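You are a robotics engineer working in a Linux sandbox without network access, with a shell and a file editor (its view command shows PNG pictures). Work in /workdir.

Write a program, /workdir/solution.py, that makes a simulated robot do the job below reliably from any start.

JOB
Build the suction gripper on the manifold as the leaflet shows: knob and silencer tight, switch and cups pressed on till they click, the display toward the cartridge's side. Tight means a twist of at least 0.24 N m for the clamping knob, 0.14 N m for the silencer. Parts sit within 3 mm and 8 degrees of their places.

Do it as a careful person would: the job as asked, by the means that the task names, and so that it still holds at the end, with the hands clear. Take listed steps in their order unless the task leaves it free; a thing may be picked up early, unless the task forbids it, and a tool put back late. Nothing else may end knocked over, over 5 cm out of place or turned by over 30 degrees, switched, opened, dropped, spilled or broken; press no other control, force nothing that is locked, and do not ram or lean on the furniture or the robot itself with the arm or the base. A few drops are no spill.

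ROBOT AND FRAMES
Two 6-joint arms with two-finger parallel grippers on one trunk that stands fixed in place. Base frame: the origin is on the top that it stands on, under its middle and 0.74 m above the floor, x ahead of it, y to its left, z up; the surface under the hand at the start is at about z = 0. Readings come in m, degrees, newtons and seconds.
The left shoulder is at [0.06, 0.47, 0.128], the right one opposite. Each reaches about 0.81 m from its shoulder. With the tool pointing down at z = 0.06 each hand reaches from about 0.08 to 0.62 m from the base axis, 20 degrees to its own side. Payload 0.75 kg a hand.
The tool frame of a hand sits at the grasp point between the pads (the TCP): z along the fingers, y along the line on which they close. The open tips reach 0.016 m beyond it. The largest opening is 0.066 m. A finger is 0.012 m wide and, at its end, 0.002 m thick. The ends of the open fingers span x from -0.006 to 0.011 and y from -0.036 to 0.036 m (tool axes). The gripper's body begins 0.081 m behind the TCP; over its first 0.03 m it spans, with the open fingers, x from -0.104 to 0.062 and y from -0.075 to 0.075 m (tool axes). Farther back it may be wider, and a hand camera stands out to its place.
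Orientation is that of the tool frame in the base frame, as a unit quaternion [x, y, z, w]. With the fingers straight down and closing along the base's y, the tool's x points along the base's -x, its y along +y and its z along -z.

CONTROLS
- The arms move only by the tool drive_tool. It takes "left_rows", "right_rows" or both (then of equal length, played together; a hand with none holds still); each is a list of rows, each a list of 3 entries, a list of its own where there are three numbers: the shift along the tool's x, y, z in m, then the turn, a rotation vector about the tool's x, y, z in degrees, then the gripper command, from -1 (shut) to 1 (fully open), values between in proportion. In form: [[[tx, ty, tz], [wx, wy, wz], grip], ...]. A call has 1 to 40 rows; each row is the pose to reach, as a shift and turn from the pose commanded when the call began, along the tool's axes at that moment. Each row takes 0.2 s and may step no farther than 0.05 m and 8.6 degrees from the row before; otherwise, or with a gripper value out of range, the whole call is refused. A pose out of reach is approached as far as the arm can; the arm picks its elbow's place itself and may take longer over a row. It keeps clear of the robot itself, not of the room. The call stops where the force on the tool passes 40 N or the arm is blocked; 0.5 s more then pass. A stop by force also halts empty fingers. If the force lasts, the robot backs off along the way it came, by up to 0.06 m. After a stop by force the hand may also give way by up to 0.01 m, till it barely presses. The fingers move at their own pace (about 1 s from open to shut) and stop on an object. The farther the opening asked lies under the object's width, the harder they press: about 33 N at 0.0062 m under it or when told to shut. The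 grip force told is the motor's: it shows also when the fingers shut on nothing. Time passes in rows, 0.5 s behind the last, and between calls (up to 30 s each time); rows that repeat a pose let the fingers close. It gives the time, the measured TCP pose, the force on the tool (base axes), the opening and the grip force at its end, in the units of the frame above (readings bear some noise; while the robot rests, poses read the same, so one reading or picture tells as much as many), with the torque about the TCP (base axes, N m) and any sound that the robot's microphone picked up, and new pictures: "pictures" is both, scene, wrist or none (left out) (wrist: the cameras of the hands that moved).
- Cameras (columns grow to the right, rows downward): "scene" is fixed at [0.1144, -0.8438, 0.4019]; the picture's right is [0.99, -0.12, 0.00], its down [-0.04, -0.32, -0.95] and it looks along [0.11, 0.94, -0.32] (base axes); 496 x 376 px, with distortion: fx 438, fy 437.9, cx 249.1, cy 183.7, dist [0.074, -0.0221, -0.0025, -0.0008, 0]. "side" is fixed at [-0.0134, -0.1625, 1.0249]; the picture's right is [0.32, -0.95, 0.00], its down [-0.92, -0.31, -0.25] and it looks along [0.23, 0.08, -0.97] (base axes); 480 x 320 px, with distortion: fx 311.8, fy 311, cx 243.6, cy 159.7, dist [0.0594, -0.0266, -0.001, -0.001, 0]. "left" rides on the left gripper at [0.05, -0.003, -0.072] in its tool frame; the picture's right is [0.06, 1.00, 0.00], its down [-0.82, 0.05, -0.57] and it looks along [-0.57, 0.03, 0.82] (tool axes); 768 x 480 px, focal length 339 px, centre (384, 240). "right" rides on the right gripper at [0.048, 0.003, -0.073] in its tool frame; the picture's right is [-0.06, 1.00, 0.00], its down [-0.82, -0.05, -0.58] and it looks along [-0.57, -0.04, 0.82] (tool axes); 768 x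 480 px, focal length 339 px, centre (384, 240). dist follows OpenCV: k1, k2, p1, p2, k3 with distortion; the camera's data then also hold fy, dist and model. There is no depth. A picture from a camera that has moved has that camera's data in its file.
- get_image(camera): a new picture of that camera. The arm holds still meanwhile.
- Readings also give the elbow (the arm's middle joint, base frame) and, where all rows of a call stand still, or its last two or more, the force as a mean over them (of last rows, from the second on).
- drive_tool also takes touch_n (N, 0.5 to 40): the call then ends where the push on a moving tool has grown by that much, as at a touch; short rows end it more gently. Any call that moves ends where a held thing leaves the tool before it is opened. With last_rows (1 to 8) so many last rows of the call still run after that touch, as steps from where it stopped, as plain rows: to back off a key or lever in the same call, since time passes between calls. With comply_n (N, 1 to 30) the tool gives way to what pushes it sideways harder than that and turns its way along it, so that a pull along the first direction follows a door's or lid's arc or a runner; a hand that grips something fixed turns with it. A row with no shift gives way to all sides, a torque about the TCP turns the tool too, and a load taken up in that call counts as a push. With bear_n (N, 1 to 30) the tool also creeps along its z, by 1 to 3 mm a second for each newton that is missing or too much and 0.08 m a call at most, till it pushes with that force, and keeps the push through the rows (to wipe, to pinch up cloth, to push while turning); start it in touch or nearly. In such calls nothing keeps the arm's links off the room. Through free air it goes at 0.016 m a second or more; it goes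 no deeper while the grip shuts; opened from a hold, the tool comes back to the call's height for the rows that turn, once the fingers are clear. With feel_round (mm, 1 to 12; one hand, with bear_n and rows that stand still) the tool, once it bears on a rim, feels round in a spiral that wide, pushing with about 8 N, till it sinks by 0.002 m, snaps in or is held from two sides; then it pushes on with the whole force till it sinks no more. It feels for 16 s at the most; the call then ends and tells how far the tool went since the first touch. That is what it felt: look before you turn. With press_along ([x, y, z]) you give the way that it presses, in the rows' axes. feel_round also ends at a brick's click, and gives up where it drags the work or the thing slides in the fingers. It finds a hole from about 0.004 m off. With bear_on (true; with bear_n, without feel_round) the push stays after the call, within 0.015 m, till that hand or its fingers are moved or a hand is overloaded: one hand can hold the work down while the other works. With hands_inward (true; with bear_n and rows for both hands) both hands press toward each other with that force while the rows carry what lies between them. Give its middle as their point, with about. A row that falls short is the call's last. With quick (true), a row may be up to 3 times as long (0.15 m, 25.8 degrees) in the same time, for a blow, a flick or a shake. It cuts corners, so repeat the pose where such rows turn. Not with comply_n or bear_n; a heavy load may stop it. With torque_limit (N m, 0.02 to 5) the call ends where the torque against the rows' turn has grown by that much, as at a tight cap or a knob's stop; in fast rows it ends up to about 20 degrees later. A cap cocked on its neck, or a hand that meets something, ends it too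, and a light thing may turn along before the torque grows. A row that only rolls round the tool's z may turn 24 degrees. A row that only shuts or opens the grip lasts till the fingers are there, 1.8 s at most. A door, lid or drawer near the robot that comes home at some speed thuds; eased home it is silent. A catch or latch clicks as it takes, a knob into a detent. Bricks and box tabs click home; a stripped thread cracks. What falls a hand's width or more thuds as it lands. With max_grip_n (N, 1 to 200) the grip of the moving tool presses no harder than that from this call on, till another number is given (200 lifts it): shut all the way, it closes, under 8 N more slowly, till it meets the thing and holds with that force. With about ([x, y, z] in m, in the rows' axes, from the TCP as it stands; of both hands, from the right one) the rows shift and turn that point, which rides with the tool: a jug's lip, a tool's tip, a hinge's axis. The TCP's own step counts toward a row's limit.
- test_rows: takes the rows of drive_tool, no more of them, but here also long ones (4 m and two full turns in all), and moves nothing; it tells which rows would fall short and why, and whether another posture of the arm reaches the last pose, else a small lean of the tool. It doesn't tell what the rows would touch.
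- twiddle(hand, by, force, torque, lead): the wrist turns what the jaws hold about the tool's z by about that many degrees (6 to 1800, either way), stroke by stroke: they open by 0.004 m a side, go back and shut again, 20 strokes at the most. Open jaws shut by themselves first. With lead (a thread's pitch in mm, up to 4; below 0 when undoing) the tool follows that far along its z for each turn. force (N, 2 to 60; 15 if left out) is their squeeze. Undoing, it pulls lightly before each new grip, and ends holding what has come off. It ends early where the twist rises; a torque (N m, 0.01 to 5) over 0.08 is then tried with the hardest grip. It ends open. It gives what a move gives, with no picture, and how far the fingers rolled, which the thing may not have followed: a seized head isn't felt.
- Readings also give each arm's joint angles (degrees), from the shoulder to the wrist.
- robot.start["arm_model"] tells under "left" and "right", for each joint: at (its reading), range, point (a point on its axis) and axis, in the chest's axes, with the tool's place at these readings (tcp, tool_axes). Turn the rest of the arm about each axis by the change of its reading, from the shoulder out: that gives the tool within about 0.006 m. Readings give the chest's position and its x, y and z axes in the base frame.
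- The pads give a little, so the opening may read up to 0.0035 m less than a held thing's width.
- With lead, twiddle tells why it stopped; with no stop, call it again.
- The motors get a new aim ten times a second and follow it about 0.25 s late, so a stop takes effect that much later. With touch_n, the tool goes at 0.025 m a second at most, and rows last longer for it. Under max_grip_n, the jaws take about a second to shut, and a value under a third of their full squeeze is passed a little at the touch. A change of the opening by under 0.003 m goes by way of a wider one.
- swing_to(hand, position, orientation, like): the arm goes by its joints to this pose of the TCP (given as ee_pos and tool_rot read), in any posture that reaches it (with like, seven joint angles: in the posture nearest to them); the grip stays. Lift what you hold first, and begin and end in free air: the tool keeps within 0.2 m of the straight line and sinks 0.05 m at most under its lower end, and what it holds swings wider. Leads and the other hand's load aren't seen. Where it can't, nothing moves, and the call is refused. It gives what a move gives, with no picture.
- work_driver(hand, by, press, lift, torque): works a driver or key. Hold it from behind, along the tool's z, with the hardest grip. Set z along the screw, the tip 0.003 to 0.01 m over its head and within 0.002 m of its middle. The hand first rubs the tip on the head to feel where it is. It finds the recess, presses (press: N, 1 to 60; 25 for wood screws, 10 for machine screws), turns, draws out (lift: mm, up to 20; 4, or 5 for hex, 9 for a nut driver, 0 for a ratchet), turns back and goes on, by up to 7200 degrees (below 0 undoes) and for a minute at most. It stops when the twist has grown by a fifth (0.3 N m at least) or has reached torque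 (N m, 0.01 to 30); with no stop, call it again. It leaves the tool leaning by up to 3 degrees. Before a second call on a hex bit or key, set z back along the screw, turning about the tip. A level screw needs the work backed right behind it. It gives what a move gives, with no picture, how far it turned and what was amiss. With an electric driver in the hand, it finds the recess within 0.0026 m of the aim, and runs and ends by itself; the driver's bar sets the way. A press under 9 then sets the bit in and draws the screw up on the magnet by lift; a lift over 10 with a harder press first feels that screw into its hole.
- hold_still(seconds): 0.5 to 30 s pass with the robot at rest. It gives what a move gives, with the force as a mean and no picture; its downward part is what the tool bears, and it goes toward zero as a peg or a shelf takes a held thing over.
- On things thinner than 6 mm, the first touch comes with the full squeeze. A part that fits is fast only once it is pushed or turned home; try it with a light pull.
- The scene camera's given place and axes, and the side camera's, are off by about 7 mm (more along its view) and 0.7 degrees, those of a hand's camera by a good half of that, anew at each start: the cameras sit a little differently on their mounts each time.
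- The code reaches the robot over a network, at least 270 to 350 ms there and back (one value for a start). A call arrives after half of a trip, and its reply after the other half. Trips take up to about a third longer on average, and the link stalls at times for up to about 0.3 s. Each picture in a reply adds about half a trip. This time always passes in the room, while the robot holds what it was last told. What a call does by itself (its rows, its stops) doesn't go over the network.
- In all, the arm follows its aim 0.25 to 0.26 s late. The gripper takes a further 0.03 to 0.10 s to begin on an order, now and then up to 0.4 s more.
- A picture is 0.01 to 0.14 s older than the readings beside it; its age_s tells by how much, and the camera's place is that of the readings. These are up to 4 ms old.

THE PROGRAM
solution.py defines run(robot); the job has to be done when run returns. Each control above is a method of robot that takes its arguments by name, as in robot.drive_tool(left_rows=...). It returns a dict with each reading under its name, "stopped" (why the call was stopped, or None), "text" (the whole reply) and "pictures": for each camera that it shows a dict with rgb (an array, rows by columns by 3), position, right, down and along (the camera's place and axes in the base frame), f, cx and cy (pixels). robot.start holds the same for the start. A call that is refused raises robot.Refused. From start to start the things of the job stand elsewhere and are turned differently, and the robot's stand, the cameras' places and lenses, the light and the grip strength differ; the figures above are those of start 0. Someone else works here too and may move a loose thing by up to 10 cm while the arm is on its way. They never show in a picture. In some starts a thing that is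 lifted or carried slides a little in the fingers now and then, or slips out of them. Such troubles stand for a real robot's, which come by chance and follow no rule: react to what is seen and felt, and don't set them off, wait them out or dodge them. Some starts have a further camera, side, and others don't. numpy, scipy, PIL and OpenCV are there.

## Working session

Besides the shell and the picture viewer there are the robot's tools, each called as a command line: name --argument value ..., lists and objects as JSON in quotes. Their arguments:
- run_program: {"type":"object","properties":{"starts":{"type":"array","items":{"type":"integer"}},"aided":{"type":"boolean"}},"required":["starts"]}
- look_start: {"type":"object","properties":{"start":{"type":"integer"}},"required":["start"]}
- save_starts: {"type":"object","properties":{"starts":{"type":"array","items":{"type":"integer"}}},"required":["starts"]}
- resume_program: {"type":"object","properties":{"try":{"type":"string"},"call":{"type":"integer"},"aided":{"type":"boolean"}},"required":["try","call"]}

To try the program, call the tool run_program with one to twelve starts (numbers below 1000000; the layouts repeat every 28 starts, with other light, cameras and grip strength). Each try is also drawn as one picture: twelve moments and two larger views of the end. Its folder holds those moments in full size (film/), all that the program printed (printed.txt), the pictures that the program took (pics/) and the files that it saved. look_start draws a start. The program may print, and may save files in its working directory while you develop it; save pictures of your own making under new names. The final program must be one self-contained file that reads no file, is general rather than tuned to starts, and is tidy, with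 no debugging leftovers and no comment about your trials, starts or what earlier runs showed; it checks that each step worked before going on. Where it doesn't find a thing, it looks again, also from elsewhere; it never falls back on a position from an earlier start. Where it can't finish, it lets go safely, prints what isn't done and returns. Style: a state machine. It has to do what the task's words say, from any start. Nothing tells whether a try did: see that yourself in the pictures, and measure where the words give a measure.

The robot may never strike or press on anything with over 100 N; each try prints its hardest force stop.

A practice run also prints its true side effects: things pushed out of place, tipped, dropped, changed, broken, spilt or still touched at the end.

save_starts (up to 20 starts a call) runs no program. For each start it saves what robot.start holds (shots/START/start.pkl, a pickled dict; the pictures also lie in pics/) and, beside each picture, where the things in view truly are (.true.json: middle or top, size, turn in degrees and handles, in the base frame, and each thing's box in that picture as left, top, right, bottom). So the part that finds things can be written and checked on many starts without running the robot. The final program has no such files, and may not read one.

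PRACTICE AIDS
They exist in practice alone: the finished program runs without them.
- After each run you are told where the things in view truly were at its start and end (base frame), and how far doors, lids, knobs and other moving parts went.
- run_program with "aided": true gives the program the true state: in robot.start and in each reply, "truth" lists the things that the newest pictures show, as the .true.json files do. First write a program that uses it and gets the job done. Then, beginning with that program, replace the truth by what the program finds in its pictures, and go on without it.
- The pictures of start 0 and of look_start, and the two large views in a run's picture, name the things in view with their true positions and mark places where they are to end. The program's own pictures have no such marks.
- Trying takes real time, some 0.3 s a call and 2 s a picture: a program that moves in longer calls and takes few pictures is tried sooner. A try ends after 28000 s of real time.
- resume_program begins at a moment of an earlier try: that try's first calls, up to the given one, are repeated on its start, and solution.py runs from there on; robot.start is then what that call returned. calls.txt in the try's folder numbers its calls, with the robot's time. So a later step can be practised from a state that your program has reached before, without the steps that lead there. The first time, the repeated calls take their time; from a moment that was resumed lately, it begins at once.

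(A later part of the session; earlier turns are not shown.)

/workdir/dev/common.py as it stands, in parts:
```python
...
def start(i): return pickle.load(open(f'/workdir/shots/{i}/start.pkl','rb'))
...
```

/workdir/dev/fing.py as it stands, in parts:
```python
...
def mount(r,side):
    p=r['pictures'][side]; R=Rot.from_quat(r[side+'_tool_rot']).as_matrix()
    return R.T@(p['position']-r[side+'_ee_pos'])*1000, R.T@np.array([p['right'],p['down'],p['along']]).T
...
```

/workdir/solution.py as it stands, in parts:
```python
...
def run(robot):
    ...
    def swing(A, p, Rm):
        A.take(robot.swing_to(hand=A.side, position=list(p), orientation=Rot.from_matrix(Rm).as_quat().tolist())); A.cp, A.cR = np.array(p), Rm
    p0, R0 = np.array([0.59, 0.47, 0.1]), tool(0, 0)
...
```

```bash
mkdir -p /workdir/src; cd /workdir/src
cat > p0_head.py <<'E'
"""Builds the suction gripper on its manifold, in the order of the leaflet.

The hand cameras survey the table. Pictures of the manifold and of the fingers calibrate
both arms. A state machine then takes each part through: look, plan, pick, carry, mount,
check. Lengths are in mm, angles in degrees, and poses are 4 x 4 matrices.
"""
import itertools
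import re

import cv2
import numpy as np
from scipy.spatial import ConvexHull
from scipy.spatial.transform import Rotation
E
cat > p1_geom.py <<'E'
# ---------------------------------------------------------------- geometry

X_AXIS, Y_AXIS, Z_AXIS = np.eye(3)


def shift(x=0.0, y=0.0, z=0.0):
    pose = np.eye(4)
    pose[:3, 3] = x, y, z
    return pose


def turn(x=0.0, y=0.0, z=0.0):
    """The rotation by a rotation vector."""
    pose = np.eye(4)
    pose[:3, :3] = cv2.Rodrigues(np.radians([x, y, z]))[0]
    return pose


def from_twist(twist):
    return shift(*twist[:3]) @ turn(*twist[3:])


def to_twist(pose):
    return np.r_[pose[:3, 3], Rotation.from_matrix(pose[:3, :3]).as_rotvec(degrees=True)]


def turned_about(pose, point, rotation):
    """The pose after a rotation, given in base axes, about a point."""
    return shift(*point) @ turn(*rotation) @ shift(*-np.asarray(point)) @ pose


def inverse(pose):
    return np.linalg.inv(pose)


def apply(pose, points):
    return np.asarray(points, float) @ pose[:3, :3].T + pose[:3, 3]


def length(vectors):
    return np.linalg.norm(vectors, axis=-1)


def unit(vectors):
    return vectors / (length(vectors)[..., None] + 1e-12)


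def bearing(vector):
    return np.degrees(np.arctan2(vector[..., 1], vector[..., 0]))


def heading(angle):
    angle = np.radians(angle)
    return np.stack([np.cos(angle), np.sin(angle), 0 * angle], -1)


def wrap(angle, period=360.0):
    return (angle + period / 2) % period - period / 2


def rotation_between(a, b):
    """The shortest rotation vector that takes direction a to direction b."""
    axis = np.cross(a, b)
    return unit(axis) * np.degrees(np.arctan2(length(axis), np.dot(a, b)))


def angle_between(a, b):
    return np.degrees(np.arctan2(length(np.cross(a, b)), np.sum(a * b, -1)))


def tool_pose(point, yaw, pitch=0.0):
    """Fingers down at a point, the camera facing along yaw, the tips swung ahead by pitch."""
    return shift(*point) @ turn(z=yaw) @ turn(y=180 - pitch)
E
cat > p2_shapes.py <<'E'
# ---------------------------------------------------------------- shapes

WOOD, GREEN, BLUE, YELLOW, WHITE, DARK, OTHER = range(7)


class Piece:
    """A convex piece of a shape, in one colour."""

    def __init__(self, corners, colour=OTHER):
        self.corners = np.array(corners, float)
        self.colour = colour
        self.planes = np.unique(ConvexHull(self.corners).equations.round(5), axis=0)
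        self.middle = (self.corners.min(0) + self.corners.max(0)) / 2
        self.radius = length(self.corners - self.middle).max()

    def distance(self, points):
        return (points @ self.planes[:, :3].T + self.planes[:, 3]).max(-1)

    def hides(self, eye, points, margin):
        """Which of the points the piece, grown by the margin, hides from the eye."""
        at_eye = self.planes[:, :3] @ eye + self.planes[:, 3] - margin
        rate = (points - eye) @ self.planes[:, :3].T + 1e-9
        cut = -at_eye / rate
        enters = np.where(rate < 0, cut, 0.0).max(1)
        leaves = np.where(rate > 0, cut, 1.0).min(1)
        return np.maximum(enters, 0.0) < np.minimum(leaves, 1.0)


def box(x, y, z, colour=OTHER, pose=np.eye(4)):
    return Piece(apply(pose, list(itertools.product(x, y, z))), colour)


def cone(z0, z1, r0, r1, colour=OTHER, pose=np.eye(4)):
    ring = heading(np.arange(16) * 22.5)
    return Piece(apply(pose, np.r_[ring * r0 + Z_AXIS * z0, ring * r1 + Z_AXIS * z1]), colour)


def line_edges(a, b, step=3.0, sense=0):
    """Edge samples: rows of point, tangent and sense (1: brighter outside, -1: darker, 0: any)."""
    a, b = np.array(a, float), np.array(b, float)
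    count = max(1, round(length(b - a) / step))
    share = (np.arange(count)[:, None] + 0.7) / (count + 0.4)
    return np.c_[a + (b - a) * share, np.tile(np.r_[unit(b - a), sense], (count, 1))]


def loop_edges(corners, step=3.0, sense=0):
    pairs = zip(corners, np.roll(corners, -1, 0))
    return np.concatenate([line_edges(a, b, step, sense) for a, b in pairs])


def rectangle_edges(x, y, z, step=3.0, sense=0):
    corners = [(x[0], y[0], z), (x[1], y[0], z), (x[1], y[1], z), (x[0], y[1], z)]
    return loop_edges(corners, step, sense)


def ring_edges(radius, z, step=2.0, sense=0):
    count = round(2 * np.pi * radius / step)
    angles = np.arange(count) * 360 / count
    return np.c_[heading(angles) * radius + Z_AXIS * z, heading(angles + 90), [sense] * count]


def moved_edges(pose, edges):
    return np.c_[apply(pose, edges[:, :3]), edges[:, 3:6] @ pose[:3, :3].T, edges[:, 6]]


class Shape:
    """Convex pieces, the edges that show in pictures, and turned sections around z."""

    def __init__(self, pieces=(), edges=(), sections=()):
        self.sections = sections
        self.pieces = list(pieces) + [cone(*section) for section in sections]
        self.edges = np.concatenate([np.zeros((0, 7)), *edges])
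        self.corners = np.concatenate([piece.corners for piece in self.pieces])
        self.middle = (self.corners.min(0) + self.corners.max(0)) / 2
        self.radius = length(self.corners - self.middle).max()

    def distance(self, points):
        return np.min([piece.distance(points) for piece in self.pieces], 0)

    def hides(self, eye, points, margin):
        return np.any([piece.hides(eye, points, margin) for piece in self.pieces], 0)

    def edges_from(self, eye):
        """The edges and the outlines of the turned sections that can be seen from the eye."""
        edges = [self.edges]
        for z0, z1, r0, r1, colour in self.sections:
            cosine = (r0 + (r1 - r0) * (eye[2] - z0) / (z1 - z0)) / (length(eye[:2]) + 1e-9)
            if abs(cosine) < 1 and colour != OTHER:
                for sign in (1, -1):
                    out = heading(bearing(eye) + sign * np.degrees(np.arccos(cosine)))
                    edges.append(line_edges(out * r0 + Z_AXIS * z0, out * r1 + Z_AXIS * z1, 2.5))
        edges = np.concatenate(edges)
        return edges[~self.hides(eye, edges[:, :3], -0.15)]


def manifold_shape():
    """Origin on the table under the stud; the cartridge's bore opens toward -x."""
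    front = shift(x=-32) @ turn(z=-90) @ turn(x=90)
    pieces = [box((-32, 32), (-70, 70), (20, TOP), DARK), box((-50, 50), (-78, 78), (0, 9)),
              box((-10, 10), (-10, 10), (TOP, TOP + 7.7), pose=turn(z=45)),
              cone(TOP + 7.7, TOP + 19, 4.5, 4.5)]
    edges = [rectangle_edges((-32, 32), (-70, 70), TOP), ring_edges(4.5, TOP + 19, 3),
             moved_edges(turn(z=45), rectangle_edges((-10.15, 10.15), (-10.15, 10.15),
                                                     TOP + 7.7, sense=-1)),
             moved_edges(shift(y=PORT), ring_edges(5.65, TOP, sense=1)),
             moved_edges(shift(y=-PORT), ring_edges(6.65, TOP, sense=1))]
    for span in ((-66.3, -33.9), (33.9, 66.3)):
        edges.append(moved_edges(front, rectangle_edges(span, (TOP - 16.85, TOP - 7.05), 0, 3, -1)))
    return Shape(pieces, edges)


def cross_shape():
    pieces, edges = [], [rectangle_edges((-15, 15), (-15, 15), 12),
                         rectangle_edges((-10.5, 10.5), (-10.5, 10.5), 12)]
    for quarter in range(4):
        pose = turn(z=90 * quarter)
        pieces += [box((15, 79), (-9, 9), (2, 10), BLUE, pose),
                   box((10.5, 15), (-15, 15), (0, 12), BLUE, pose)]
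        arm = [moved_edges(shift(x=HOLE), ring_edges(5.5, 10))]
        for z in (2, 10):
            arm += [line_edges((17, y, z), (76, y, z), 4) for y in (-9, 9)]
            arm.append(line_edges((79, -7, z), (79, 7, z)))
        edges.append(moved_edges(pose, np.concatenate(arm)))
    return Shape(pieces, edges)


def switch_shape():
    """The display faces -x."""
    x, y, z = (-14, 14), (-12, 12), (11, 43)
    edges = [rectangle_edges(x, y, level, 2.5) for level in z]
    edges += [line_edges((a, b, z[0]), (a, b, z[1]), 2.5) for a in x for b in y]
    return Shape([box(x, y, z, WHITE)], edges, [(0, z[0], 5, 5, OTHER)])


def turned_shape(sections, rims):
    return Shape(edges=[ring_edges(*rim) for rim in rims], sections=sections)


def finger_shape(sign):
    """A finger in the tool frame, for an opening of zero."""
    blade = [(8, 0, 16.2), (8, 1.8, 16.2), (-1.6, 0, 16), (-1.6, 1.8, 16), (19.5, 5.3, -38),
             (19, 26, -38), (-21, 5.3, -38), (-21, 24, -38)]
    root = itertools.product((-30, 26.5), (5.3, 28), (-39, -81))
    return Shape([Piece(np.array(list(corners)) * (1, sign, 1), DARK) for corners in (blade, root)])


TOP, PORT, HOLE, BORE = 58.0, 53.0, 70.0, 39.3
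MANIFOLD = manifold_shape()
FINGERS = {sign: finger_shape(sign) for sign in (1, -1)}
SHAPES = {
    "cartridge": turned_shape([(0, 50, 8, 8, YELLOW), (50, 76, 11, 11, DARK)],
                              [(8, 0.5), (11, 50), (11, 76)]),
    "cross": cross_shape(),
    "knob": turned_shape([(0, 2, 15, 15, OTHER), (2, 14, 11, 11, DARK), (14, 28, 18, 18, DARK)],
                         [(18, 14), (18, 28), (5.5, 28)]),
    "silencer": turned_shape([(0, 10, 6, 6, DARK), (10, 18, 11, 11, DARK),
                              (18, 64, 12, 12, WHITE), (64, 66, 12, 10, WHITE)],
                             [(12, 18), (12, 64), (10, 66)]),
    "switch": switch_shape(),
    "plunger": turned_shape([(0, 12, 5, 5, YELLOW), (12, 15, 8.5, 8.5, YELLOW),
                             (15, 37, 6.5, 6.5, OTHER), (37, 40, 7.5, 7.5, YELLOW),
                             (40, 49, 4, 4, YELLOW)],
                            [(5, 0.5), (8.5, 12), (8.5, 15), (7.5, 37), (7.5, 40), (4, 48.5)]),
    "cup": turned_shape([(0, 10, 7.5, 7.5, GREEN), (10, 13.5, 7.5, 14, GREEN),
                         (13.5, 17.5, 14, 9, GREEN), (17.5, 26, 9, 17, GREEN)],
                        [(7.5, 0), (14, 13.5), (17, 26)]),
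}
E
cat > p3_kin.py <<'E'
# ---------------------------------------------------------------- arm kinematics

MIRROR = {"left": -1.0, "right": 1.0}
UPPER_ARM, FOREARM, HAND, KINK = 305.9, 300.0, 199.7, 11.23
OPEN, TIP = 66.0, 16.0
JOINT_LOW = np.array([-170, -95, 24, -100, 12, -165])
JOINT_HIGH = np.array([170, 67, 165, 100, 121, 165])


class Kinematics:
    """An arm's chain, and the calibration that leads from its readings to where it truly is.

    The calibration holds six joint offsets, the give of four joints under gravity, and the
    twist of the camera on its mount.
    """

    EXPECTED = np.r_[np.zeros(6), 0.06, 0.06, 0.5, 0.35, np.zeros(6)]
    SPREAD = np.r_[1, 1, 1, 3, 3, 3, 0.04, 0.08, 0.3, 0.2, 3, 3, 3, 0.25, 0.25, 0.25]

    def __init__(self, side, shoulder):
        self.sign, self.shoulder = MIRROR[side], shoulder
        self.calibration = self.EXPECTED.copy()

    def chain(self, joints):
        """A point on each joint's axis, the axes, and the tool's pose."""
        sign = self.sign
        waist = turn(z=sign * joints[0])
        fore = waist @ turn(y=joints[1] + joints[2])
        rolled = fore @ turn(z=sign * joints[3])
        tool = rolled @ turn(y=joints[4]) @ turn(z=sign * joints[5])
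        elbow = self.shoulder + (waist @ turn(y=joints[1] + KINK))[:3, 2] * UPPER_ARM
        wrist = elbow + fore[:3, 2] * FOREARM
        tool[:3, 3] = wrist + tool[:3, 2] * HAND
        axes = [sign * Z_AXIS, waist[:3, 1], waist[:3, 1], sign * fore[:3, 2], rolled[:3, 1],
                sign * tool[:3, 2]]
        return np.array([self.shoulder] * 2 + [elbow] + [wrist] * 3), np.array(axes), tool

    def forward(self, joints):
        return self.chain(joints)[2]

    def solve(self, poses):
        """Joint angles for one pose or a stack of them; beyond reach the arm is straight."""
        wrist = poses[..., :3, 3] - poses[..., :3, 2] * HAND - self.shoulder
        span = length(wrist)
        cosine = (span ** 2 - UPPER_ARM ** 2 - FOREARM ** 2) / (2 * UPPER_ARM * FOREARM)
        bend = np.arccos(np.clip(cosine, -1, 1))
        upper = np.arccos(wrist[..., 2] / span) - np.arctan2(
            FOREARM * np.sin(bend), UPPER_ARM + FOREARM * np.cos(bend))
        azimuth, slope = bearing(wrist), (upper + bend)[..., None]
        along = heading(azimuth) * np.sin(slope) + Z_AXIS * np.cos(slope)
        across = heading(azimuth + 90)
        local = np.stack([np.cross(across, along), across, along], -2) @ poses[..., :3, :3]
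        return np.stack([
            self.sign * azimuth, np.degrees(upper) - KINK, np.degrees(bend) + KINK,
            self.sign * bearing(local[..., 2]),
            np.degrees(np.arccos(np.clip(local[..., 2, 2], -1, 1))),
            self.sign * np.degrees(np.arctan2(local[..., 2, 1], -local[..., 2, 0]))], -1)

    def gravity(self, joints):
        """The torque of the links' weight about each joint, in N m."""
        points, axes, tool = self.chain(joints)
        shoulder, elbow, wrist = points[1:4]
        links = [(0.79, 0.32 * shoulder + 0.68 * elbow, 2), (0.73, 0.37 * elbow + 0.63 * wrist, 3),
                 (0.72, wrist + tool[:3, 2] * 100 - tool[:3, 0] * 7, 6)]
        torque = np.zeros(6)
        for mass, centre, count in links:
            lever = (centre - points[:count]) * mass * 0.00981
            torque[:count] += lever[:, 0] * axes[:count, 1] - lever[:, 1] * axes[:count, 0]
        return torque

    def error(self, joints):
        """By how much the true joint angles exceed their readings."""
        return self.calibration[:6] + np.r_[0, self.calibration[6:10], 0] * self.gravity(joints)

    def correction(self, joints):
        """What takes a pose read on the hand to the true one."""
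        return self.forward(joints + self.error(joints)) @ inverse(self.forward(joints))

    def readings_for(self, pose):
        joints = self.solve(pose)
        return joints - self.error(joints - self.calibration[:6])

    def margin(self, poses):
        """How far the joint nearest to its limit is from it; below zero, out of reach."""
        joints = self.solve(poses) - self.calibration[:6] * (1, 1, 0, 1, 1, 1)
        return np.minimum(joints - JOINT_LOW, JOINT_HIGH - joints).min(-1)

    def within_reach(self, pose):
        """The pose, its tool leaned outward about the TCP as little as the arm needs."""
        axis = -heading(bearing(pose[:3, 3] - self.shoulder) + 90)
        leans = Rotation.from_rotvec(np.arange(0, 70, 0.25)[:, None] * axis, degrees=True)
        poses = np.tile(pose, (len(leans), 1, 1))
        poses[:, :3, :3] = leans.as_matrix() @ pose[:3, :3]
        joints = self.solve(poses)
        return poses[np.argmax((joints[:, 2] >= JOINT_LOW[2])
                               & (joints[:, 4] - self.calibration[4] <= JOINT_HIGH[4]))]

    def sweep(self, start, end, arc):
        """Poses from start to end, straight or (arc 1) round the shoulder, the roll in range."""
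        ends = np.array([start, end])
        offsets = ends[:, :3, 3] - self.shoulder
        azimuths, radii = bearing(offsets), length(offsets[:, :2])
        rolls = self.solve(ends)[:, 5]
        directions = np.array([turn(z=-a)[:3, :3] @ e[:3, 2] for a, e in zip(azimuths, ends)])
        count = int(max(length(offsets[1] - offsets[0]) / 20, abs(rolls[1] - rolls[0]) / 10,
                        angle_between(*directions) / 5)) + 1
        poses = []
        for share in np.arange(1, count) / count:
            mix = np.array([1 - share, share])
            offset = mix @ offsets
            offset[:2] += arc * (heading(mix @ azimuths)[:2] * (mix @ radii) - offset[:2])
            pose = (shift(*(self.shoulder + offset)) @ turn(z=bearing(offset))
                    @ turn(*rotation_between(-Z_AXIS, mix @ directions)) @ turn(y=180))
            pose = self.within_reach(pose)
            poses.append(pose @ turn(z=self.sign * (mix @ rolls - self.solve(pose)[5])))
        return poses + [end]
E
cat > p4_view.py <<'E'
# ---------------------------------------------------------------- pictures


class View:
    """A picture from a hand's camera, placed by that arm's calibration."""

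    def __init__(self, arm, picture):
        self.arm, self.rgb = arm, np.ascontiguousarray(picture["rgb"])
        self.joints, self.opening, self.time = arm.joints.copy(), arm.opening, arm.time
        self.focal = picture["f"]
        self.centre = np.array([picture["cx"], picture["cy"]]) - 0.5
        axes = np.array([picture[key] for key in ("right", "down", "along")]).T
        self.read_camera = shift(*np.array(picture["position"]) * 1000)
        self.read_camera[:3, :3] = Rotation.from_matrix(axes).as_matrix()
        if arm.mount is None:
            arm.mount = inverse(arm.read_pose) @ self.read_camera
        self.smooth = cv2.GaussianBlur(self.rgb, (0, 0), 0.6)
        self.place()

    def place(self):
        """Works out the camera's and the fingers' poses from the present calibration."""
        kinematics = self.arm.kinematics
        nominal = kinematics.correction(self.joints) @ self.read_camera
        self.camera = nominal @ from_twist(kinematics.calibration[10:])
        self.eye = self.camera[:3, 3]
        self.tool = nominal @ inverse(self.arm.mount)
        self.fingers = [(shape, self.tool @ shift(y=sign * self.opening / 2))
                        for sign, shape in FINGERS.items()]

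    def project(self, points):
        local = (points - self.eye) @ self.camera[:3, :3]
        return local[..., :2] / np.maximum(local[..., 2:], 4.0) * self.focal + self.centre

    def on_level(self, pixels, height):
        """Where the rays through pixels meet a level plane."""
        flat = (np.asarray(pixels, float) - self.centre) / self.focal
        rays = flat @ self.camera[:3, :2].T + self.camera[:3, 2]
        return self.eye + rays * (height - self.eye[2]) / np.minimum(rays[..., 2:], -0.02)

    def in_frame(self, pixels, border=3):
        size = np.array(self.rgb.shape[1::-1])
        return np.all((pixels >= border) & (pixels < size - 1 - border), -1)

    def sees(self, points, others=(), margin=1.0):
        """Which points are in the picture and hidden neither by a finger nor by other things."""
        seen = self.in_frame(self.project(points))
        for shape, pose in [*self.fingers, *others]:
            back = inverse(pose)
            seen &= ~shape.hides(apply(back, self.eye), apply(back, points), margin)
        return seen

    def sample(self, image, points, interpolation=cv2.INTER_LINEAR, outside=0):
        pixels = self.project(points).astype(np.float32)
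        return cv2.remap(image, pixels, None, interpolation, borderValue=outside)

    def find_edges(self, edges, reach):
        """For each model edge the nearest strong step across it: pixel, normal and weight."""
        pixels = self.project(edges[:, :3])
        along = unit(self.project(edges[:, :3] + 0.1 * edges[:, 3:6]) - pixels)
        normals = np.c_[-along[:, 1], along[:, 0]]
        offsets = np.arange(-reach - 1, reach + 1.01, 0.5)
        line = pixels[:, None] + normals[:, None] * offsets[:, None]
        profile = np.mean([cv2.remap(self.smooth, (line + along[:, None] * side).astype(np.float32),
                                     None, cv2.INTER_LINEAR, borderMode=cv2.BORDER_REPLICATE)
                           for side in (-1.5, -0.5, 0.5, 1.5)], 0)
        step = profile[:, 2:] - profile[:, :-2]
        size = np.where(edges[:, 6:] * step.sum(2) < 0, 0, length(step))
        before, here, after = size[:, :-2], size[:, 1:-1], size[:, 2:]
        nearness = np.exp(-0.5 * (offsets[2:-2] / reach) ** 2)
        score = np.where((here >= after) & (here > before), np.sqrt(here) * nearness, 0)
        best = np.arange(len(edges)), score.argmax(1)
        curve = np.minimum(before[best] - 2 * here[best] + after[best], -1e-6)
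        found = offsets[2:-2][best[1]] + np.clip((before[best] - after[best]) / curve / 4, -1, 1)
        weights = np.clip((here[best] - 2.5) / 8, 0, 1) * (score[best] > 0)
        return pixels + normals * found[:, None], normals, weights


class Fit:
    """Fits a shape's pose to the edges in some views.

    The pose may vary along and about the axes of a frame; spread tells by about how much.
    Quality is the share of the visible model edges that were found where they belong.
    """

    NOISE = 0.8

    def __init__(self, views, shape, pose, frame, spread, others=(), reaches=(6, 4, 3, 2.5)):
        self.pose, self.quality, self.count = pose, 0.0, 0
        self.twist, self.information = np.zeros(6), np.zeros((6, 6))
        self.frame, self.rest = frame, inverse(frame) @ pose
        self.stiffness = np.diag(1 / np.square(spread))
        for reach in reaches:
            matches = [self.match(view, shape, others, reach) for view in views]
            matches = [match for match in matches if match]
            self.count = sum(len(match[1]) for match in matches)
            if self.count < 8:
                self.quality = 0.0
                break
            for _ in range(3):
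                self.improve(matches, max(0.7, reach / 3))

    def match(self, view, shape, others, reach):
        local = shape.edges_from(apply(inverse(self.pose), view.eye))
        edges = moved_edges(self.pose, local)
        seen = view.sees(edges[:, :3], others)
        return seen.any() and (view, local[seen, :3], *view.find_edges(edges[seen], reach))

    def improve(self, matches, tolerance):
        rows, misses, weights = [], [], []
        pivot, axes = apply(self.frame, self.twist[:3]), self.frame[:3, :3]
        for view, local, found, normals, weight in matches:
            points = apply(self.pose, local)
            pixels = view.project(points)
            depth = (points - view.eye) @ view.camera[:3, 2:3]
            slope = np.c_[normals * view.focal, -np.sum(normals * (pixels - view.centre), 1)]
            slope = slope @ view.camera[:3, :3].T / depth
            rows.append(np.c_[slope @ axes, np.radians(np.cross(points - pivot, slope) @ axes)])
            misses.append(np.sum((pixels - found) * normals, 1))
            weights.append(weight)
        rows, misses, weights = map(np.concatenate, (rows, misses, weights))
        self.quality = float(np.mean(weights * (np.abs(misses) < 1)))
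        weights = weights / (1 + (misses / tolerance) ** 2) ** 2 / self.NOISE ** 2
        self.information = rows.T @ (rows * weights[:, None])
        self.twist -= np.linalg.solve(self.information + self.stiffness,
                                      rows.T @ (weights * misses) + self.stiffness @ self.twist)
        self.pose = self.frame @ from_twist(self.twist) @ self.rest

    def whitening(self, floor):
        """The matrix that scales a miss of the pose by how well the pictures fix it."""
        covariance = inverse(self.information + 1e-4 * np.eye(6)) + np.diag(np.square(floor))
        return np.linalg.cholesky(inverse(covariance)).T


def fit_fingers(view):
    """Fits the outline of both fingers, which tells where the camera sits on the hand."""
    lines = [((8, 0.1, 16.2), (-1.6, 0, 16), 1.2), ((-1.6, 0, 16), (-18, 4.5, -29.8), 2.5),
             ((14.95, 16.75, -18.3), (8, 1.85, 16.2), 2.0)]
    edges = []
    for sign, (*ends, step) in itertools.product((1, -1), lines):
        ends = (np.array(ends) + Y_AXIS * view.opening / 2) * (1, sign, 1)
        edges.append(line_edges(*ends[::sign], step, sense=1))
    view.fingers = []
    fit = Fit([view], Shape([box((0, 1), (0, 1), (90, 91))], edges), view.tool, view.tool,
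              (4, 4, 4, 0.4, 0.4, 0.4), reaches=(30, 30, 20, 10, 5, 3, 2))
    view.place()
    return fit


def spot_manifold(view):
    """Looks for the manifold's top, dark with two ports and a bright boss; gives a Fit or None."""
    cell, half = 2.0, 44
    origin = np.array([100.0, -400.0, TOP])
    ground = origin + np.dstack([*np.mgrid[:260, :400] * cell, np.zeros((260, 400))])
    grey = np.log(view.sample(view.smooth, ground, outside=(150,) * 3).mean(2, np.float32) + 25)
    patch = np.dstack([*np.mgrid[-half:half + 1, -half:half + 1] * cell])
    guesses = []
    for yaw in range(-40, 41, 8):
        x, y = np.abs(patch @ turn(z=yaw)[:2, :2]).transpose(2, 0, 1)
        template = np.where((x < 32) & (y < 70), 0.0, 0.6)
        template[np.hypot(x, y - PORT) < 7] = -1.0
        template[x + y < 14] = 1.5
        mask = ((x < 42) & (y < 82)).astype(np.float32)
        template = cv2.GaussianBlur(template.astype(np.float32), (0, 0), 1.5)
        template = (template - template[mask > 0].mean()) * mask
        scores = cv2.matchTemplate(grey, template, cv2.TM_CCORR)
        _, score, _, (column, row) = cv2.minMaxLoc(scores)
        guesses.append((score, shift(*ground[row + half, column + half, :2]) @ turn(z=yaw)))
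    fits = [fit_manifold(view, pose, reaches=(14, 10, 6, 4, 3, 2.5))
            for _, pose in sorted(guesses, key=lambda guess: -guess[0])[:3]]
    best = max(fits, key=lambda fit: fit.quality * fit.count)
    return best if best.quality > 0.62 and best.count > 130 else None


def fit_manifold(view, pose, others=(), reaches=(10, 6, 4, 3, 2.5)):
    return Fit([view], MANIFOLD, pose, pose @ shift(z=TOP), (20, 20, 20, 5, 5, 5), others, reaches)


class Calibration:
    """Finds the manifold's place and both arms' calibrations from all sightings together."""

    def __init__(self, arms):
        self.arms, self.place = arms, None
        self.sightings, self.mounts = [], {}

    @property
    def manifold(self):
        return shift(*self.place[:2]) @ turn(z=self.place[2])

    def add_fingers(self, view, fit):
        seen = inverse(view.camera) @ fit.pose
        self.mounts[view.arm] = seen, fit.whitening((0.2, 0.1, 0.2, 0.1, 0.1, 0.1))

    def add_manifold(self, view, fit):
        if self.place is None:
            self.place = np.r_[fit.pose[:2, 3], bearing(fit.pose[:3, 0])]
        seen = inverse(view.camera) @ fit.pose @ shift(z=TOP)
        whitening = fit.whitening((0.3, 0.3, 0.3, 0.1, 0.1, 0.1))
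        self.sightings.append((view.arm, view.joints, view.read_camera, seen, whitening))

    def columns(self, arm):
        first = 3 + 16 * self.arms.index(arm)
        return slice(first, first + 16)

    def equations(self):
        """Yields, for each sighting, its scaled miss and how that changes with the unknowns."""
        def effect(frame, points, axes):
            moves = np.radians(np.cross(axes, frame[:3, 3] - points))
            return np.c_[moves @ frame[:3, :3], axes @ frame[:3, :3]].T

        def mount_effect(frame, camera):
            slides = np.r_[frame[:3, :3].T @ camera[:3, :3], np.zeros((3, 3))]
            return np.c_[slides, effect(frame, camera[:3, 3], camera[:3, :3].T)]

        for arm, (seen, whitening) in self.mounts.items():
            camera = arm.mount @ from_twist(arm.kinematics.calibration[10:])
            rows = np.zeros((6, 35))
            rows[:, self.columns(arm)][:, 10:] = mount_effect(np.eye(4), camera)
            yield whitening @ to_twist(camera @ seen), whitening @ rows
        for arm, joints, read_camera, seen, whitening in self.sightings:
            kinematics, top = arm.kinematics, self.manifold @ shift(z=TOP)
            camera = (kinematics.correction(joints) @ read_camera
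                      @ from_twist(kinematics.calibration[10:]))
            by_joint = effect(top, *kinematics.chain(joints + kinematics.error(joints))[:2])
            rows = np.zeros((6, 35))
            rows[:2, :2], rows[5, 2] = -top[:2, :2].T, -1
            rows[:, self.columns(arm)] = np.c_[
                by_joint, (by_joint * kinematics.gravity(joints))[:, 1:5],
                mount_effect(top, camera)]
            yield whitening @ to_twist(inverse(top) @ camera @ seen), whitening @ rows

    def solve(self):
        stiffness = np.r_[[1e-6] * 3, np.tile(Kinematics.SPREAD ** -2.0, 2)]
        for tolerance in (1000, 30, 8, 4, 4):
            offsets = [arm.kinematics.calibration - Kinematics.EXPECTED for arm in self.arms]
            normal, slope = np.diag(stiffness), stiffness * np.concatenate([np.zeros(3), *offsets])
            for miss, rows in self.equations():
                weight = 1 / (1 + (length(miss) / tolerance) ** 2)
                normal += weight * rows.T @ rows
                slope += weight * rows.T @ miss
            step = np.linalg.solve(normal, -slope)
            if self.place is not None:
                self.place += step[:3]
            for arm in self.arms:
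                arm.kinematics.calibration += step[self.columns(arm)]
E
cat > p5_arm.py <<'E'
# ---------------------------------------------------------------- arm motion


class Setback(Exception):
    """A step did not work out."""


class Arm:
    """Drives one arm. The true pose comes from the readings; commands allow for joint friction."""

    def __init__(self, robot, side):
        self.robot, self.side = robot, side
        shoulder = np.add(robot.start["arm_model"][side]["point"][1], robot.start["chest position"])
        self.kinematics = Kinematics(side, np.round(shoulder * 1000))
        self.mount = None
        self.read(robot.start)
        self.command, self.command_known = self.read_pose, False
        self.gap = self.opening

    def read(self, reply):
        side = self.side
        self.reply, self.time = reply, reply["time"]
        self.read_pose = shift(*np.array(reply[side + "_ee_pos"]) * 1000)
        self.read_pose[:3, :3] = Rotation.from_quat(reply[side + "_tool_rot"]).as_matrix()
        self.opening = reply[side + "_opening"] * 1000
        self.force = np.array(reply[side + "_wrist_force"])
        joints = np.delete(reply[side + "_joint angles"], 2)
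        points, axes, tool = self.kinematics.chain(joints)
        rows = np.radians(np.cross(axes, tool[:3, 3] - points))
        miss = self.read_pose[:3, 3] - tool[:3, 3]
        self.joints = joints + np.linalg.solve(rows @ rows.T + 10 * np.eye(6), rows @ miss)

    @property
    def pose(self):
        return self.kinematics.correction(self.joints) @ self.read_pose

    def trail(self, joints):
        """Where a joint rests, from its command: the middle and half the width of that band."""
        load = self.kinematics.gravity(joints)[1]
        return (np.array([0, 0.165 * load, 0.18, 0, 0.15, 0]),
                np.array([0.15, 0.2 + 0.09 * abs(load), 0.35, 0.15, 0.22, 0.22]))

    def commands_for(self, poses):
        """The poses to command so that the tool truly passes through the given ones."""
        last, commands = self.joints, []
        middle, half = self.trail(last)
        pull = np.clip((self.kinematics.solve(self.command) + middle - last) / half, -1, 1)
        for pose in poses:
            joints = self.kinematics.readings_for(pose)
            middle, half = self.trail(joints)
            pull = np.clip(pull + (joints - last) / 0.08, -1, 1)
            commands.append(self.kinematics.forward(joints - middle + pull * half))
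            last = joints
        return commands

    def drive(self, commands, **options):
        """Sends commanded poses as one call."""
        rows, back = [], inverse(self.command)
        for command in commands:
            twist = to_twist(back @ command)
            rows.append([(twist[:3] / 1000).tolist(), twist[3:].tolist(),
                         float(np.clip(2 * self.gap / OPEN - 1, -1, 1))])
        reply = self.robot.drive_tool(**{self.side + "_rows": rows}, **options)
        self.read(reply)
        self.command = commands[-1]
        note('drive', side=self.side, command=self.command, known=self.command_known, pose=self.pose, joints=self.joints)  #dbg
        self.fell_short = "out of reach" in reply["text"]
        if reply["stopped"] or self.fell_short or {"bear_n", "comply_n"} & set(options):
            self.guess_command()
        return reply

    def guess_command(self):
        """After the robot has changed its aim by itself, takes it to be where the tool is."""
        self.command = self.kinematics.forward(self.joints - self.trail(self.joints)[0])
        self.command_known = False

    def set_command(self):
        """In free air, gives the arm an absolute aim, from which later rows count."""
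        command = self.commands_for([self.kinematics.within_reach(self.pose)])[0]
        self.read(self.robot.swing_to(
            hand=self.side, position=(command[:3, 3] / 1000).tolist(),
            orientation=Rotation.from_matrix(command[:3, :3]).as_quat().tolist(),
            like=np.insert(self.joints, 2, 0).tolist()))
        self.command, self.command_known = command, True

    def follow(self, poses, pace=40.0, **options):
        """Moves the tool through true poses, by at most pace mm a row, easing in and out."""
        keys = [self.command] + self.commands_for(poses)
        steps = [to_twist(inverse(a) @ b) for a, b in zip(keys, keys[1:])]
        spans = [max(length(step[:3]) / pace, length(step[3:]) / 8, 1e-6) for step in steps]
        marks = np.r_[0, np.cumsum(spans)]
        count = int(np.ceil(marks[-1]))
        speeds = np.r_[0.5, np.ones(count - 1), 0.5] if count > 1 else np.ones(1)
        rows = []
        for mark in np.cumsum(speeds) / speeds.sum() * marks[-1]:
            index = min(np.searchsorted(marks, mark) - 1, len(steps) - 1)
            share = (mark - marks[index]) / spans[index]
            rows.append(keys[index] @ from_twist(steps[index] * share))
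        picture = {"pictures": options.pop("pictures")} if "pictures" in options else {}
        while rows:
            back = inverse(self.command)
            turns = [length(to_twist(back @ row)[3:]) for row in rows[:40]]
            count = next((index for index, angle in enumerate(turns) if angle > 170), len(turns))
            batch, rows = rows[:count], rows[count:]
            reply = self.drive(batch, **options, **({} if rows else picture))
            if reply["stopped"] and "touch_n" in options:
                break
            if reply["stopped"] or self.fell_short:
                raise Setback(f"the {self.side} arm was held up on its way")
        return reply

    def rest(self, **options):
        return self.drive([self.command], **options)

    def look(self):
        return View(self, self.rest(pictures="wrist")["pictures"][self.side])
E
cd ../dev; cat > harness.py <<'E'
import pickle as _pk, time as _time, traceback as _tb
np.set_printoptions(precision=2, suppress=True, linewidth=220)
_S = {'log': None, 'notes': None, 'txt': None, 't': 0, 't0': _time.time()}
class _Log:
    def __init__(s, robot):
        s._r = robot; s.start = robot.start; s.Refused = robot.Refused; s._f = open('log.pkl', 'wb'); s._n = -1; s.truth = robot.start.get('truth')
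        s._put('start', {}, robot.start)
    def _put(s, name, kw, r):
        q = dict(r); s._n += 1; _S['t'] = r.get('time', _S['t']); s.truth = r.get('truth') or s.truth
        q['pictures'] = {c: {**{k: v for k, v in p.items() if k != 'rgb'}, 'png': cv2.imencode('.png', p['rgb'])[1]} for c, p in (r.get('pictures') or {}).items()}
        _pk.dump((s._n, name, kw, q), s._f); s._f.flush()
        ex = [l for l in r['text'].split('\n') if not re.match(r'(time|left_|right_|chest|left joints|right joints|taken|every row)', l)]
        if ex: say('   >>', name, ' | '.join(ex)[:330])
    def __getattr__(s, name):
        fn = getattr(s._r, name)
        def call(**kw):
            try: r = fn(**kw)
            except s.Refused as e: say('REFUSED', name, e); raise
            s._put(name, kw, r); return r
        return call
def say(*a):
    if _S['txt']: print('[%d %.0fs]' % (_S['log']._n if _S['log'] else 0, _S['t']), *[round(float(x), 2) if isinstance(x, (float, np.floating)) else x for x in a], file=_S['txt'], flush=True)
def note(kind, **kw):
    if _S['notes']: _pk.dump((_S['log']._n, kind, kw), _S['notes']); _S['notes'].flush()
def true_things(word): return [t for t in (_S['log'].truth or []) if word in t['name'] and 'holder' not in t['name']] if _S['log'] else []
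def _wrap(fn):
    def run(robot):
        _S['txt'] = open('dbg.txt', 'w'); _S['notes'] = open('notes.pkl', 'wb'); _S['log'] = _Log(robot); _S['t0'] = _time.time()
        try: fn(_S['log'])
        except Exception: say(_tb.format_exc()); print(_tb.format_exc()[-400:])
        say('real', _time.time() - _S['t0'], 'cpu', _time.process_time())
    return run
E
cat > build.py <<'E'
import sys,glob,re
def source(final=False,extra=None):
    parts=[open(f).read().strip('\n') for f in sorted(glob.glob('/workdir/src/p*.py'))]
    s='\n\n\n'.join(parts)+'\n'
    if final: return ''.join(l for l in s.splitlines(True) if not l.rstrip().endswith('#dbg'))
    s+='\n\n'+open('/workdir/dev/harness.py').read()
    if extra: s+='\n\n'+open(extra).read()
    return s+'\n\nif "run" in globals(): run = _wrap(run)\n'
if __name__=='__main__':
    a=sys.argv[1] if len(sys.argv)>1 else None
    s=source(a=='final',None if a=='final' else a); compile(s,'solution.py','exec'); open('/workdir/solution.py','w').write(s); open('/workdir/dev/sol.py','w').write(source()); print(len(s.splitlines()),'lines')
E
cat > e4.py <<'E'
def viewpoint(arm, target, distance, yaw, pitch, ahead=22):
    pose = tool_pose((0, 0, 0), yaw, pitch)
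    ray = pose[:3, :3] @ [-np.sin(np.radians(ahead)), 0, np.cos(np.radians(ahead))]
    return shift(*(target - ray * distance - apply(pose, (48, 0, -73)))) @ pose
def go(arm, pose, pace=45):
    arm.follow(arm.kinematics.sweep(arm.pose, pose, 1), pace)
def run(robot):
    arms = [Arm(robot, s) for s in MIRROR]; cal = Calibration(arms); views = []
    def polar(arm, r, az, z): 
        k = arm.kinematics; return k.within_reach(tool_pose(np.r_[(k.shoulder + heading(k.sign * az) * r)[:2], z], k.sign * az))
    for arm in arms: arm.set_command()
    go(arms[1], polar(arms[1], 300, 5, 230))
    for arm in arms:
        mine = []; k = arm.kinematics
        for r, az in ((460, 50), (460, 20), (330, 10), (190, 30), (190, 85), (330, 95), (450, 75), (330, 52)):
            go(arm, polar(arm, r, az, 230)); mine.append(arm.look()); note('view', tag='survey')
        fits = [(fit_fingers(v), v) for v in mine]; say([round(f.quality, 2) for f, v in fits])
        f, v = max(fits, key=lambda x: x[0].quality); cal.add_fingers(v, f); cal.solve()
        for v in mine:
            v.place(); f = spot_manifold(v); say('spot', f and (round(f.quality, 2), f.count, to_twist(f.pose)))
            if f: cal.add_manifold(v, f)
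        cal.solve(); say(cal.place, k.calibration)
        for dist, yaw, pitch in ((230, 0, 30), (200, -60, 10), (190, -120, 0), (210, -45, 35), (190, 0, 0), (210, 45, 35), (190, 60, 5), (190, 120, 0)):
            top = apply(cal.manifold, (0, 0, TOP)); az = bearing(top - k.shoulder)
            pose = viewpoint(arm, top, dist, az + yaw, pitch); pose[2, 3] = max(pose[2, 3], 140)
            for lean in range(0, 60, 2):
                p = turned_about(pose, top, -lean * heading(az + 90))
                if k.margin(p) > 1: break
            else: say('skip'); continue
            if p[2, 3] < 125 or p[2, 2] > -0.7: say('skip low'); continue
            go(arm, p); v = arm.look(); note('view', tag='calib'); f = fit_manifold(v, cal.manifold, reaches=(14, 10, 6, 4, 3, 2.5)); say('calib', lean, f.quality, f.count, f.twist)
            if f.quality < 0.62: f = spot_manifold(v); say('respot', f and (f.quality, f.count))
            if f: cal.add_manifold(v, f); cal.solve()
        say(cal.place, k.calibration)
        go(arm, polar(arm, 400, 50, 200))
        if CLOSE:
          for name in (['switch', 'silencer', 'cartridge', 'cross'] if arm.side == 'left' else ['knob', 'plunger', 'cup']):
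            t = min(true_things(name), key=lambda t: abs(length((np.array(t['centre']) * 1000 - k.shoulder)[:2]) - 420)); c = np.array(t['centre']) * 1000; az = bearing(c - k.shoulder)
            for dist, yaw, pitch, ahead in ((240, 0, 5, 25), (175, 0, 0, 28), (190, 30, 25, 25), (205, -30, 42, 20), (240, 0, 5, 25)):
                p = viewpoint(arm, c, dist, az + yaw, pitch, ahead); p[2, 3] = max(p[2, 3], 100)
                if k.margin(p) > 1:
                    go(arm, p)
                    if dist < 240: arm.look(); note('view', tag=name)
        go(arm, polar(arm, 300, 5, 230))
    note('cal', place=cal.place, cal=[a.kinematics.calibration for a in arms], mount=[a.mount for a in arms])
    say([round(length(m), 1) for m, r in cal.equations()])
CLOSE = True
E
python3 build.py e4.py
```

```text
825 lines
```

run_program --starts '[19,5,10]' --aided true

```text
start 19: the program ran to its end; ended at 32 s after 19 calls; force stops 0; side effects: none; picture: runs/007_start19/film.png
truly, at the start (base frame, m): ejector cartridge middle [0.217, 0.275, 0.024], turned -53.0 degrees; cross plate middle [0.4, 0.257, 0.006], turned -74.0 degrees; spring plunger middle [0.448, -0.342, 0.025], turned -180.0 degrees; spring plunger middle [0.286, -0.03, 0.025], turned 138.0 degrees; spring plunger middle [0.412, -0.273, 0.008], turned -89.0 degrees; spring plunger middle [0.524, 0.046, 0.008], turned 34.0 degrees; clamping knob middle [0.344, -0.05, 0.014], turned 157.0 degrees; silencer middle [0.467, 0.12, 0.012], turned 104.0 degrees; vacuum switch middle [0.28, 0.42, 0.022], turned 137.0 degrees; suction cup middle [0.449, -0.013, 0.013], turned 104.0 degrees; suction cup middle [0.27, 0.058, 0.013], turned 129.0 degrees; suction cup middle [0.252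, -0.194, 0.013], turned -168.0 degrees; suction cup middle [0.199, -0.257, 0.013], turned 155.0 degrees; plunger holder middle [0.355, -0.197, 0.008], turned -95.0 degrees; fittings holder middle [0.231, 0.285, 0.012], turned -89.0 degrees; leaflet middle [0.639, 0.12, 0.133], turned -89.0 degrees
truly, at the end (base frame, m): ejector cartridge middle [0.217, 0.275, 0.024], turned -53.0 degrees; cross plate middle [0.4, 0.257, 0.006], turned -74.0 degrees; spring plunger middle [0.448, -0.342, 0.025], turned -180.0 degrees; spring plunger middle [0.286, -0.03, 0.025], turned 138.0 degrees; spring plunger middle [0.412, -0.273, 0.008], turned -89.0 degrees; spring plunger middle [0.524, 0.046, 0.008], turned 34.0 degrees; clamping knob middle [0.344, -0.05, 0.014], turned 157.0 degrees; silencer middle [0.467, 0.12, 0.012], turned 104.0 degrees; vacuum switch middle [0.28, 0.42, 0.022], turned 137.0 degrees; suction cup middle [0.449, -0.013, 0.013], turned 104.0 degrees; suction cup middle [0.27, 0.058, 0.013], turned 129.0 degrees; suction cup middle [0.252, -0.194, 0.013], turned -168.0 degrees; suction cup middle [0.199, -0.257, 0.013], turned 155.0 degrees; fittings holder middle [0.231, 0.285, 0.012], turned -89.0 degrees; plunger holder middle [0.355, -0.197, 0.008], turned -95.0 degrees; leaflet middle [0.639, 0.12, 0.133], turned -89.0 degrees
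ion.py", line 770, in run
    try: fn(_S['log'])
         ~~^^^^^^^^^^^
  File "solution.py", line 799, in run
    top = apply(cal.manifold, (0, 0, TOP)); az = bearing(top - k.shoulder)
                ^^^^^^^^^^^^
  File "solution.py", line 564, in manifold
    return shift(*self.place[:2]) @ turn(z=self.place[2])
                  ~~~~~~~~~~^^^^
TypeError: 'NoneType' object is not subscriptable

start 5: the program ran to its end; ended at 32 s after 19 calls; force stops 0; side effects: none; picture: runs/007_start5/film.png
truly, at the start (base frame, m): ejector cartridge middle [0.338, 0.304, 0.01], turned 152.0 degrees; cross plate middle [0.435, 0.274, 0.006], turned 100.0 degrees; spring plunger middle [0.094, -0.225, 0.025], turned -163.0 degrees; spring plunger middle [0.362, -0.007, 0.025], turned -27.0 degrees; spring plunger middle [0.472, -0.398, 0.025], turned 78.0 degrees; spring plunger middle [0.327, -0.171, 0.025], turned 93.0 degrees; clamping knob middle [0.254, 0.037, 0.014], turned -8.0 degrees; silencer middle [0.258, -0.022, 0.033], turned 38.0 degrees; vacuum switch middle [0.194, 0.126, 0.012], turned 81.0 degrees; suction cup middle [0.496, -0.295, 0.013], turned -158.0 degrees; suction cup middle [0.148, -0.011, 0.013], turned 171.0 degrees; suction cup middle [0.118, -0.287, 0.013], turned -29.0 degrees; suction cup middle [0.22, -0.263, 0.013], turned 76.0 degrees; plunger holder middle [0.39, -0.24, 0.008], turned -90.0 degrees; fittings holder middle [0.253, 0.246, 0.012], turned -101.0 degrees; leaflet middle [0.696, 0.068, 0.133], turned -87.0 degrees
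truly, at the end (base frame, m): ejector cartridge middle [0.338, 0.304, 0.01], turned 152.0 degrees; cross plate middle [0.435, 0.274, 0.006], turned 100.0 degrees; spring plunger middle [0.094, -0.225, 0.025], turned -163.0 degrees; spring plunger middle [0.362, -0.007, 0.025], turned -27.0 degrees; spring plunger middle [0.472, -0.398, 0.025], turned 78.0 degrees; spring plunger middle [0.327, -0.171, 0.025], turned 93.0 degrees; clamping knob middle [0.254, 0.037, 0.014], turned -8.0 degrees; silencer middle [0.258, -0.022, 0.033], turned 38.0 degrees; vacuum switch middle [0.194, 0.126, 0.012], turned 81.0 degrees; suction cup middle [0.496, -0.295, 0.013], turned -158.0 degrees; suction cup middle [0.148, -0.011, 0.013], turned 171.0 degrees; suction cup middle [0.118, -0.287, 0.013], turned -29.0 degrees; suction cup middle [0.22, -0.263, 0.013], turned 76.0 degrees; fittings holder middle [0.253, 0.246, 0.012], turned -101.0 degrees; plunger holder middle [0.39, -0.24, 0.008], turned -90.0 degrees
ion.py", line 770, in run
    try: fn(_S['log'])
         ~~^^^^^^^^^^^
  File "solution.py", line 799, in run
    top = apply(cal.manifold, (0, 0, TOP)); az = bearing(top - k.shoulder)
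                ^^^^^^^^^^^^
  File "solution.py", line 564, in manifold
    return shift(*self.place[:2]) @ turn(z=self.place[2])
                  ~~~~~~~~~~^^^^
TypeError: 'NoneType' object is not subscriptable

start 10: the program ran to its end; ended at 32 s after 19 calls; force stops 0; side effects: none; picture: runs/007_start10/film.png
truly, at the start (base frame, m): ejector cartridge middle [0.239, 0.274, 0.01], turned -79.0 degrees; cross plate middle [0.315, 0.18, 0.006], turned -64.0 degrees; spring plunger middle [0.316, -0.266, 0.025], turned -87.0 degrees; spring plunger middle [0.336, -0.096, 0.025], turned 146.0 degrees; spring plunger middle [0.14, -0.045, 0.025], turned -50.0 degrees; spring plunger middle [0.3, 0.043, 0.025], turned -144.0 degrees; clamping knob middle [0.132, -0.211, 0.014], turned 82.0 degrees; silencer middle [-0.043, 0.205, 0.033], turned -45.0 degrees; vacuum switch middle [0.256, 0.071, 0.014], turned -14.0 degrees; suction cup middle [0.387, -0.163, 0.013], turned 145.0 degrees; suction cup middle [0.189, -0.05, 0.013], turned 176.0 degrees; suction cup middle [0.317, -0.412, 0.013], turned 90.0 degrees; suction cup middle [0.199, -0.133, 0.013], turned 108.0 degrees; plunger holder middle [0.24, -0.29, 0.008], turned -90.0 degrees; leaflet middle [0.545, -0.043, 0.133], turned -89.0 degrees; fittings holder middle [0.14, 0.185, 0.012], turned -90.0 degrees
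truly, at the end (base frame, m): ejector cartridge middle [0.239, 0.274, 0.01], turned -79.0 degrees; cross plate middle [0.315, 0.18, 0.006], turned -64.0 degrees; spring plunger middle [0.316, -0.266, 0.025], turned -87.0 degrees; spring plunger middle [0.336, -0.096, 0.025], turned 146.0 degrees; spring plunger middle [0.14, -0.045, 0.025], turned -50.0 degrees; spring plunger middle [0.3, 0.043, 0.025], turned -144.0 degrees; clamping knob middle [0.132, -0.211, 0.014], turned 82.0 degrees; silencer middle [-0.043, 0.205, 0.033], turned -45.0 degrees; vacuum switch middle [0.256, 0.071, 0.014], turned -14.0 degrees; suction cup middle [0.387, -0.163, 0.013], turned 145.0 degrees; suction cup middle [0.189, -0.05, 0.013], turned 176.0 degrees; suction cup middle [0.317, -0.412, 0.013], turned 90.0 degrees; suction cup middle [0.199, -0.133, 0.013], turned 108.0 degrees; fittings holder middle [0.14, 0.185, 0.012], turned -90.0 degrees; plunger holder middle [0.24, -0.29, 0.008], turned -90.0 degrees; leaflet middle [0.545, -0.043, 0.133], turned -89.0 degrees
ion.py", line 770, in run
    try: fn(_S['log'])
         ~~^^^^^^^^^^^
  File "solution.py", line 799, in run
    top = apply(cal.manifold, (0, 0, TOP)); az = bearing(top - k.shoulder)
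                ^^^^^^^^^^^^
  File "solution.py", line 564, in manifold
    return shift(*self.place[:2]) @ turn(z=self.place[2])
                  ~~~~~~~~~~^^^^
TypeError: 'NoneType' object is not subscriptable
```

```bash
cd /workdir; cat runs/007_start5/dbg.txt | cut -c1-200 | grep -v "spot None"; tail -qn1 runs/007*/dbg.txt; df -h /workdir | tail -1; du -sh runs
```

```text
[19 32s] [1.0, 1.0, 0.94, 1.0, 0.98, 0.99, 0.94, 0.99]
[19 32s] None [ 0.    0.    0.    0.    0.    0.    0.06  0.06  0.5   0.35 -1.76 -1.76  8.21 -0.14  0.12  0.38]
[19 32s] Traceback (most recent call last):
  File "solution.py", line 770, in run
    try: fn(_S['log'])
         ~~^^^^^^^^^^^
  File "solution.py", line 799, in run
    top = apply(cal.manifold, (0, 0, TOP)); az = bearing(top - k.shoulder)
                ^^^^^^^^^^^^
  File "solution.py", line 564, in manifold
    return shift(*self.place[:2]) @ turn(z=self.place[2])
                  ~~~~~~~~~~^^^^
TypeError: 'NoneType' object is not subscriptable

[19 32s] real 28.73 cpu 1.64
[19 31s] real 27.49 cpu 1.6
[19 32s] real 27.93 cpu 1.61
[19 32s] real 28.73 cpu 1.64
/dev/vda        252G  1.8G   80G   3% /
304M	runs
```

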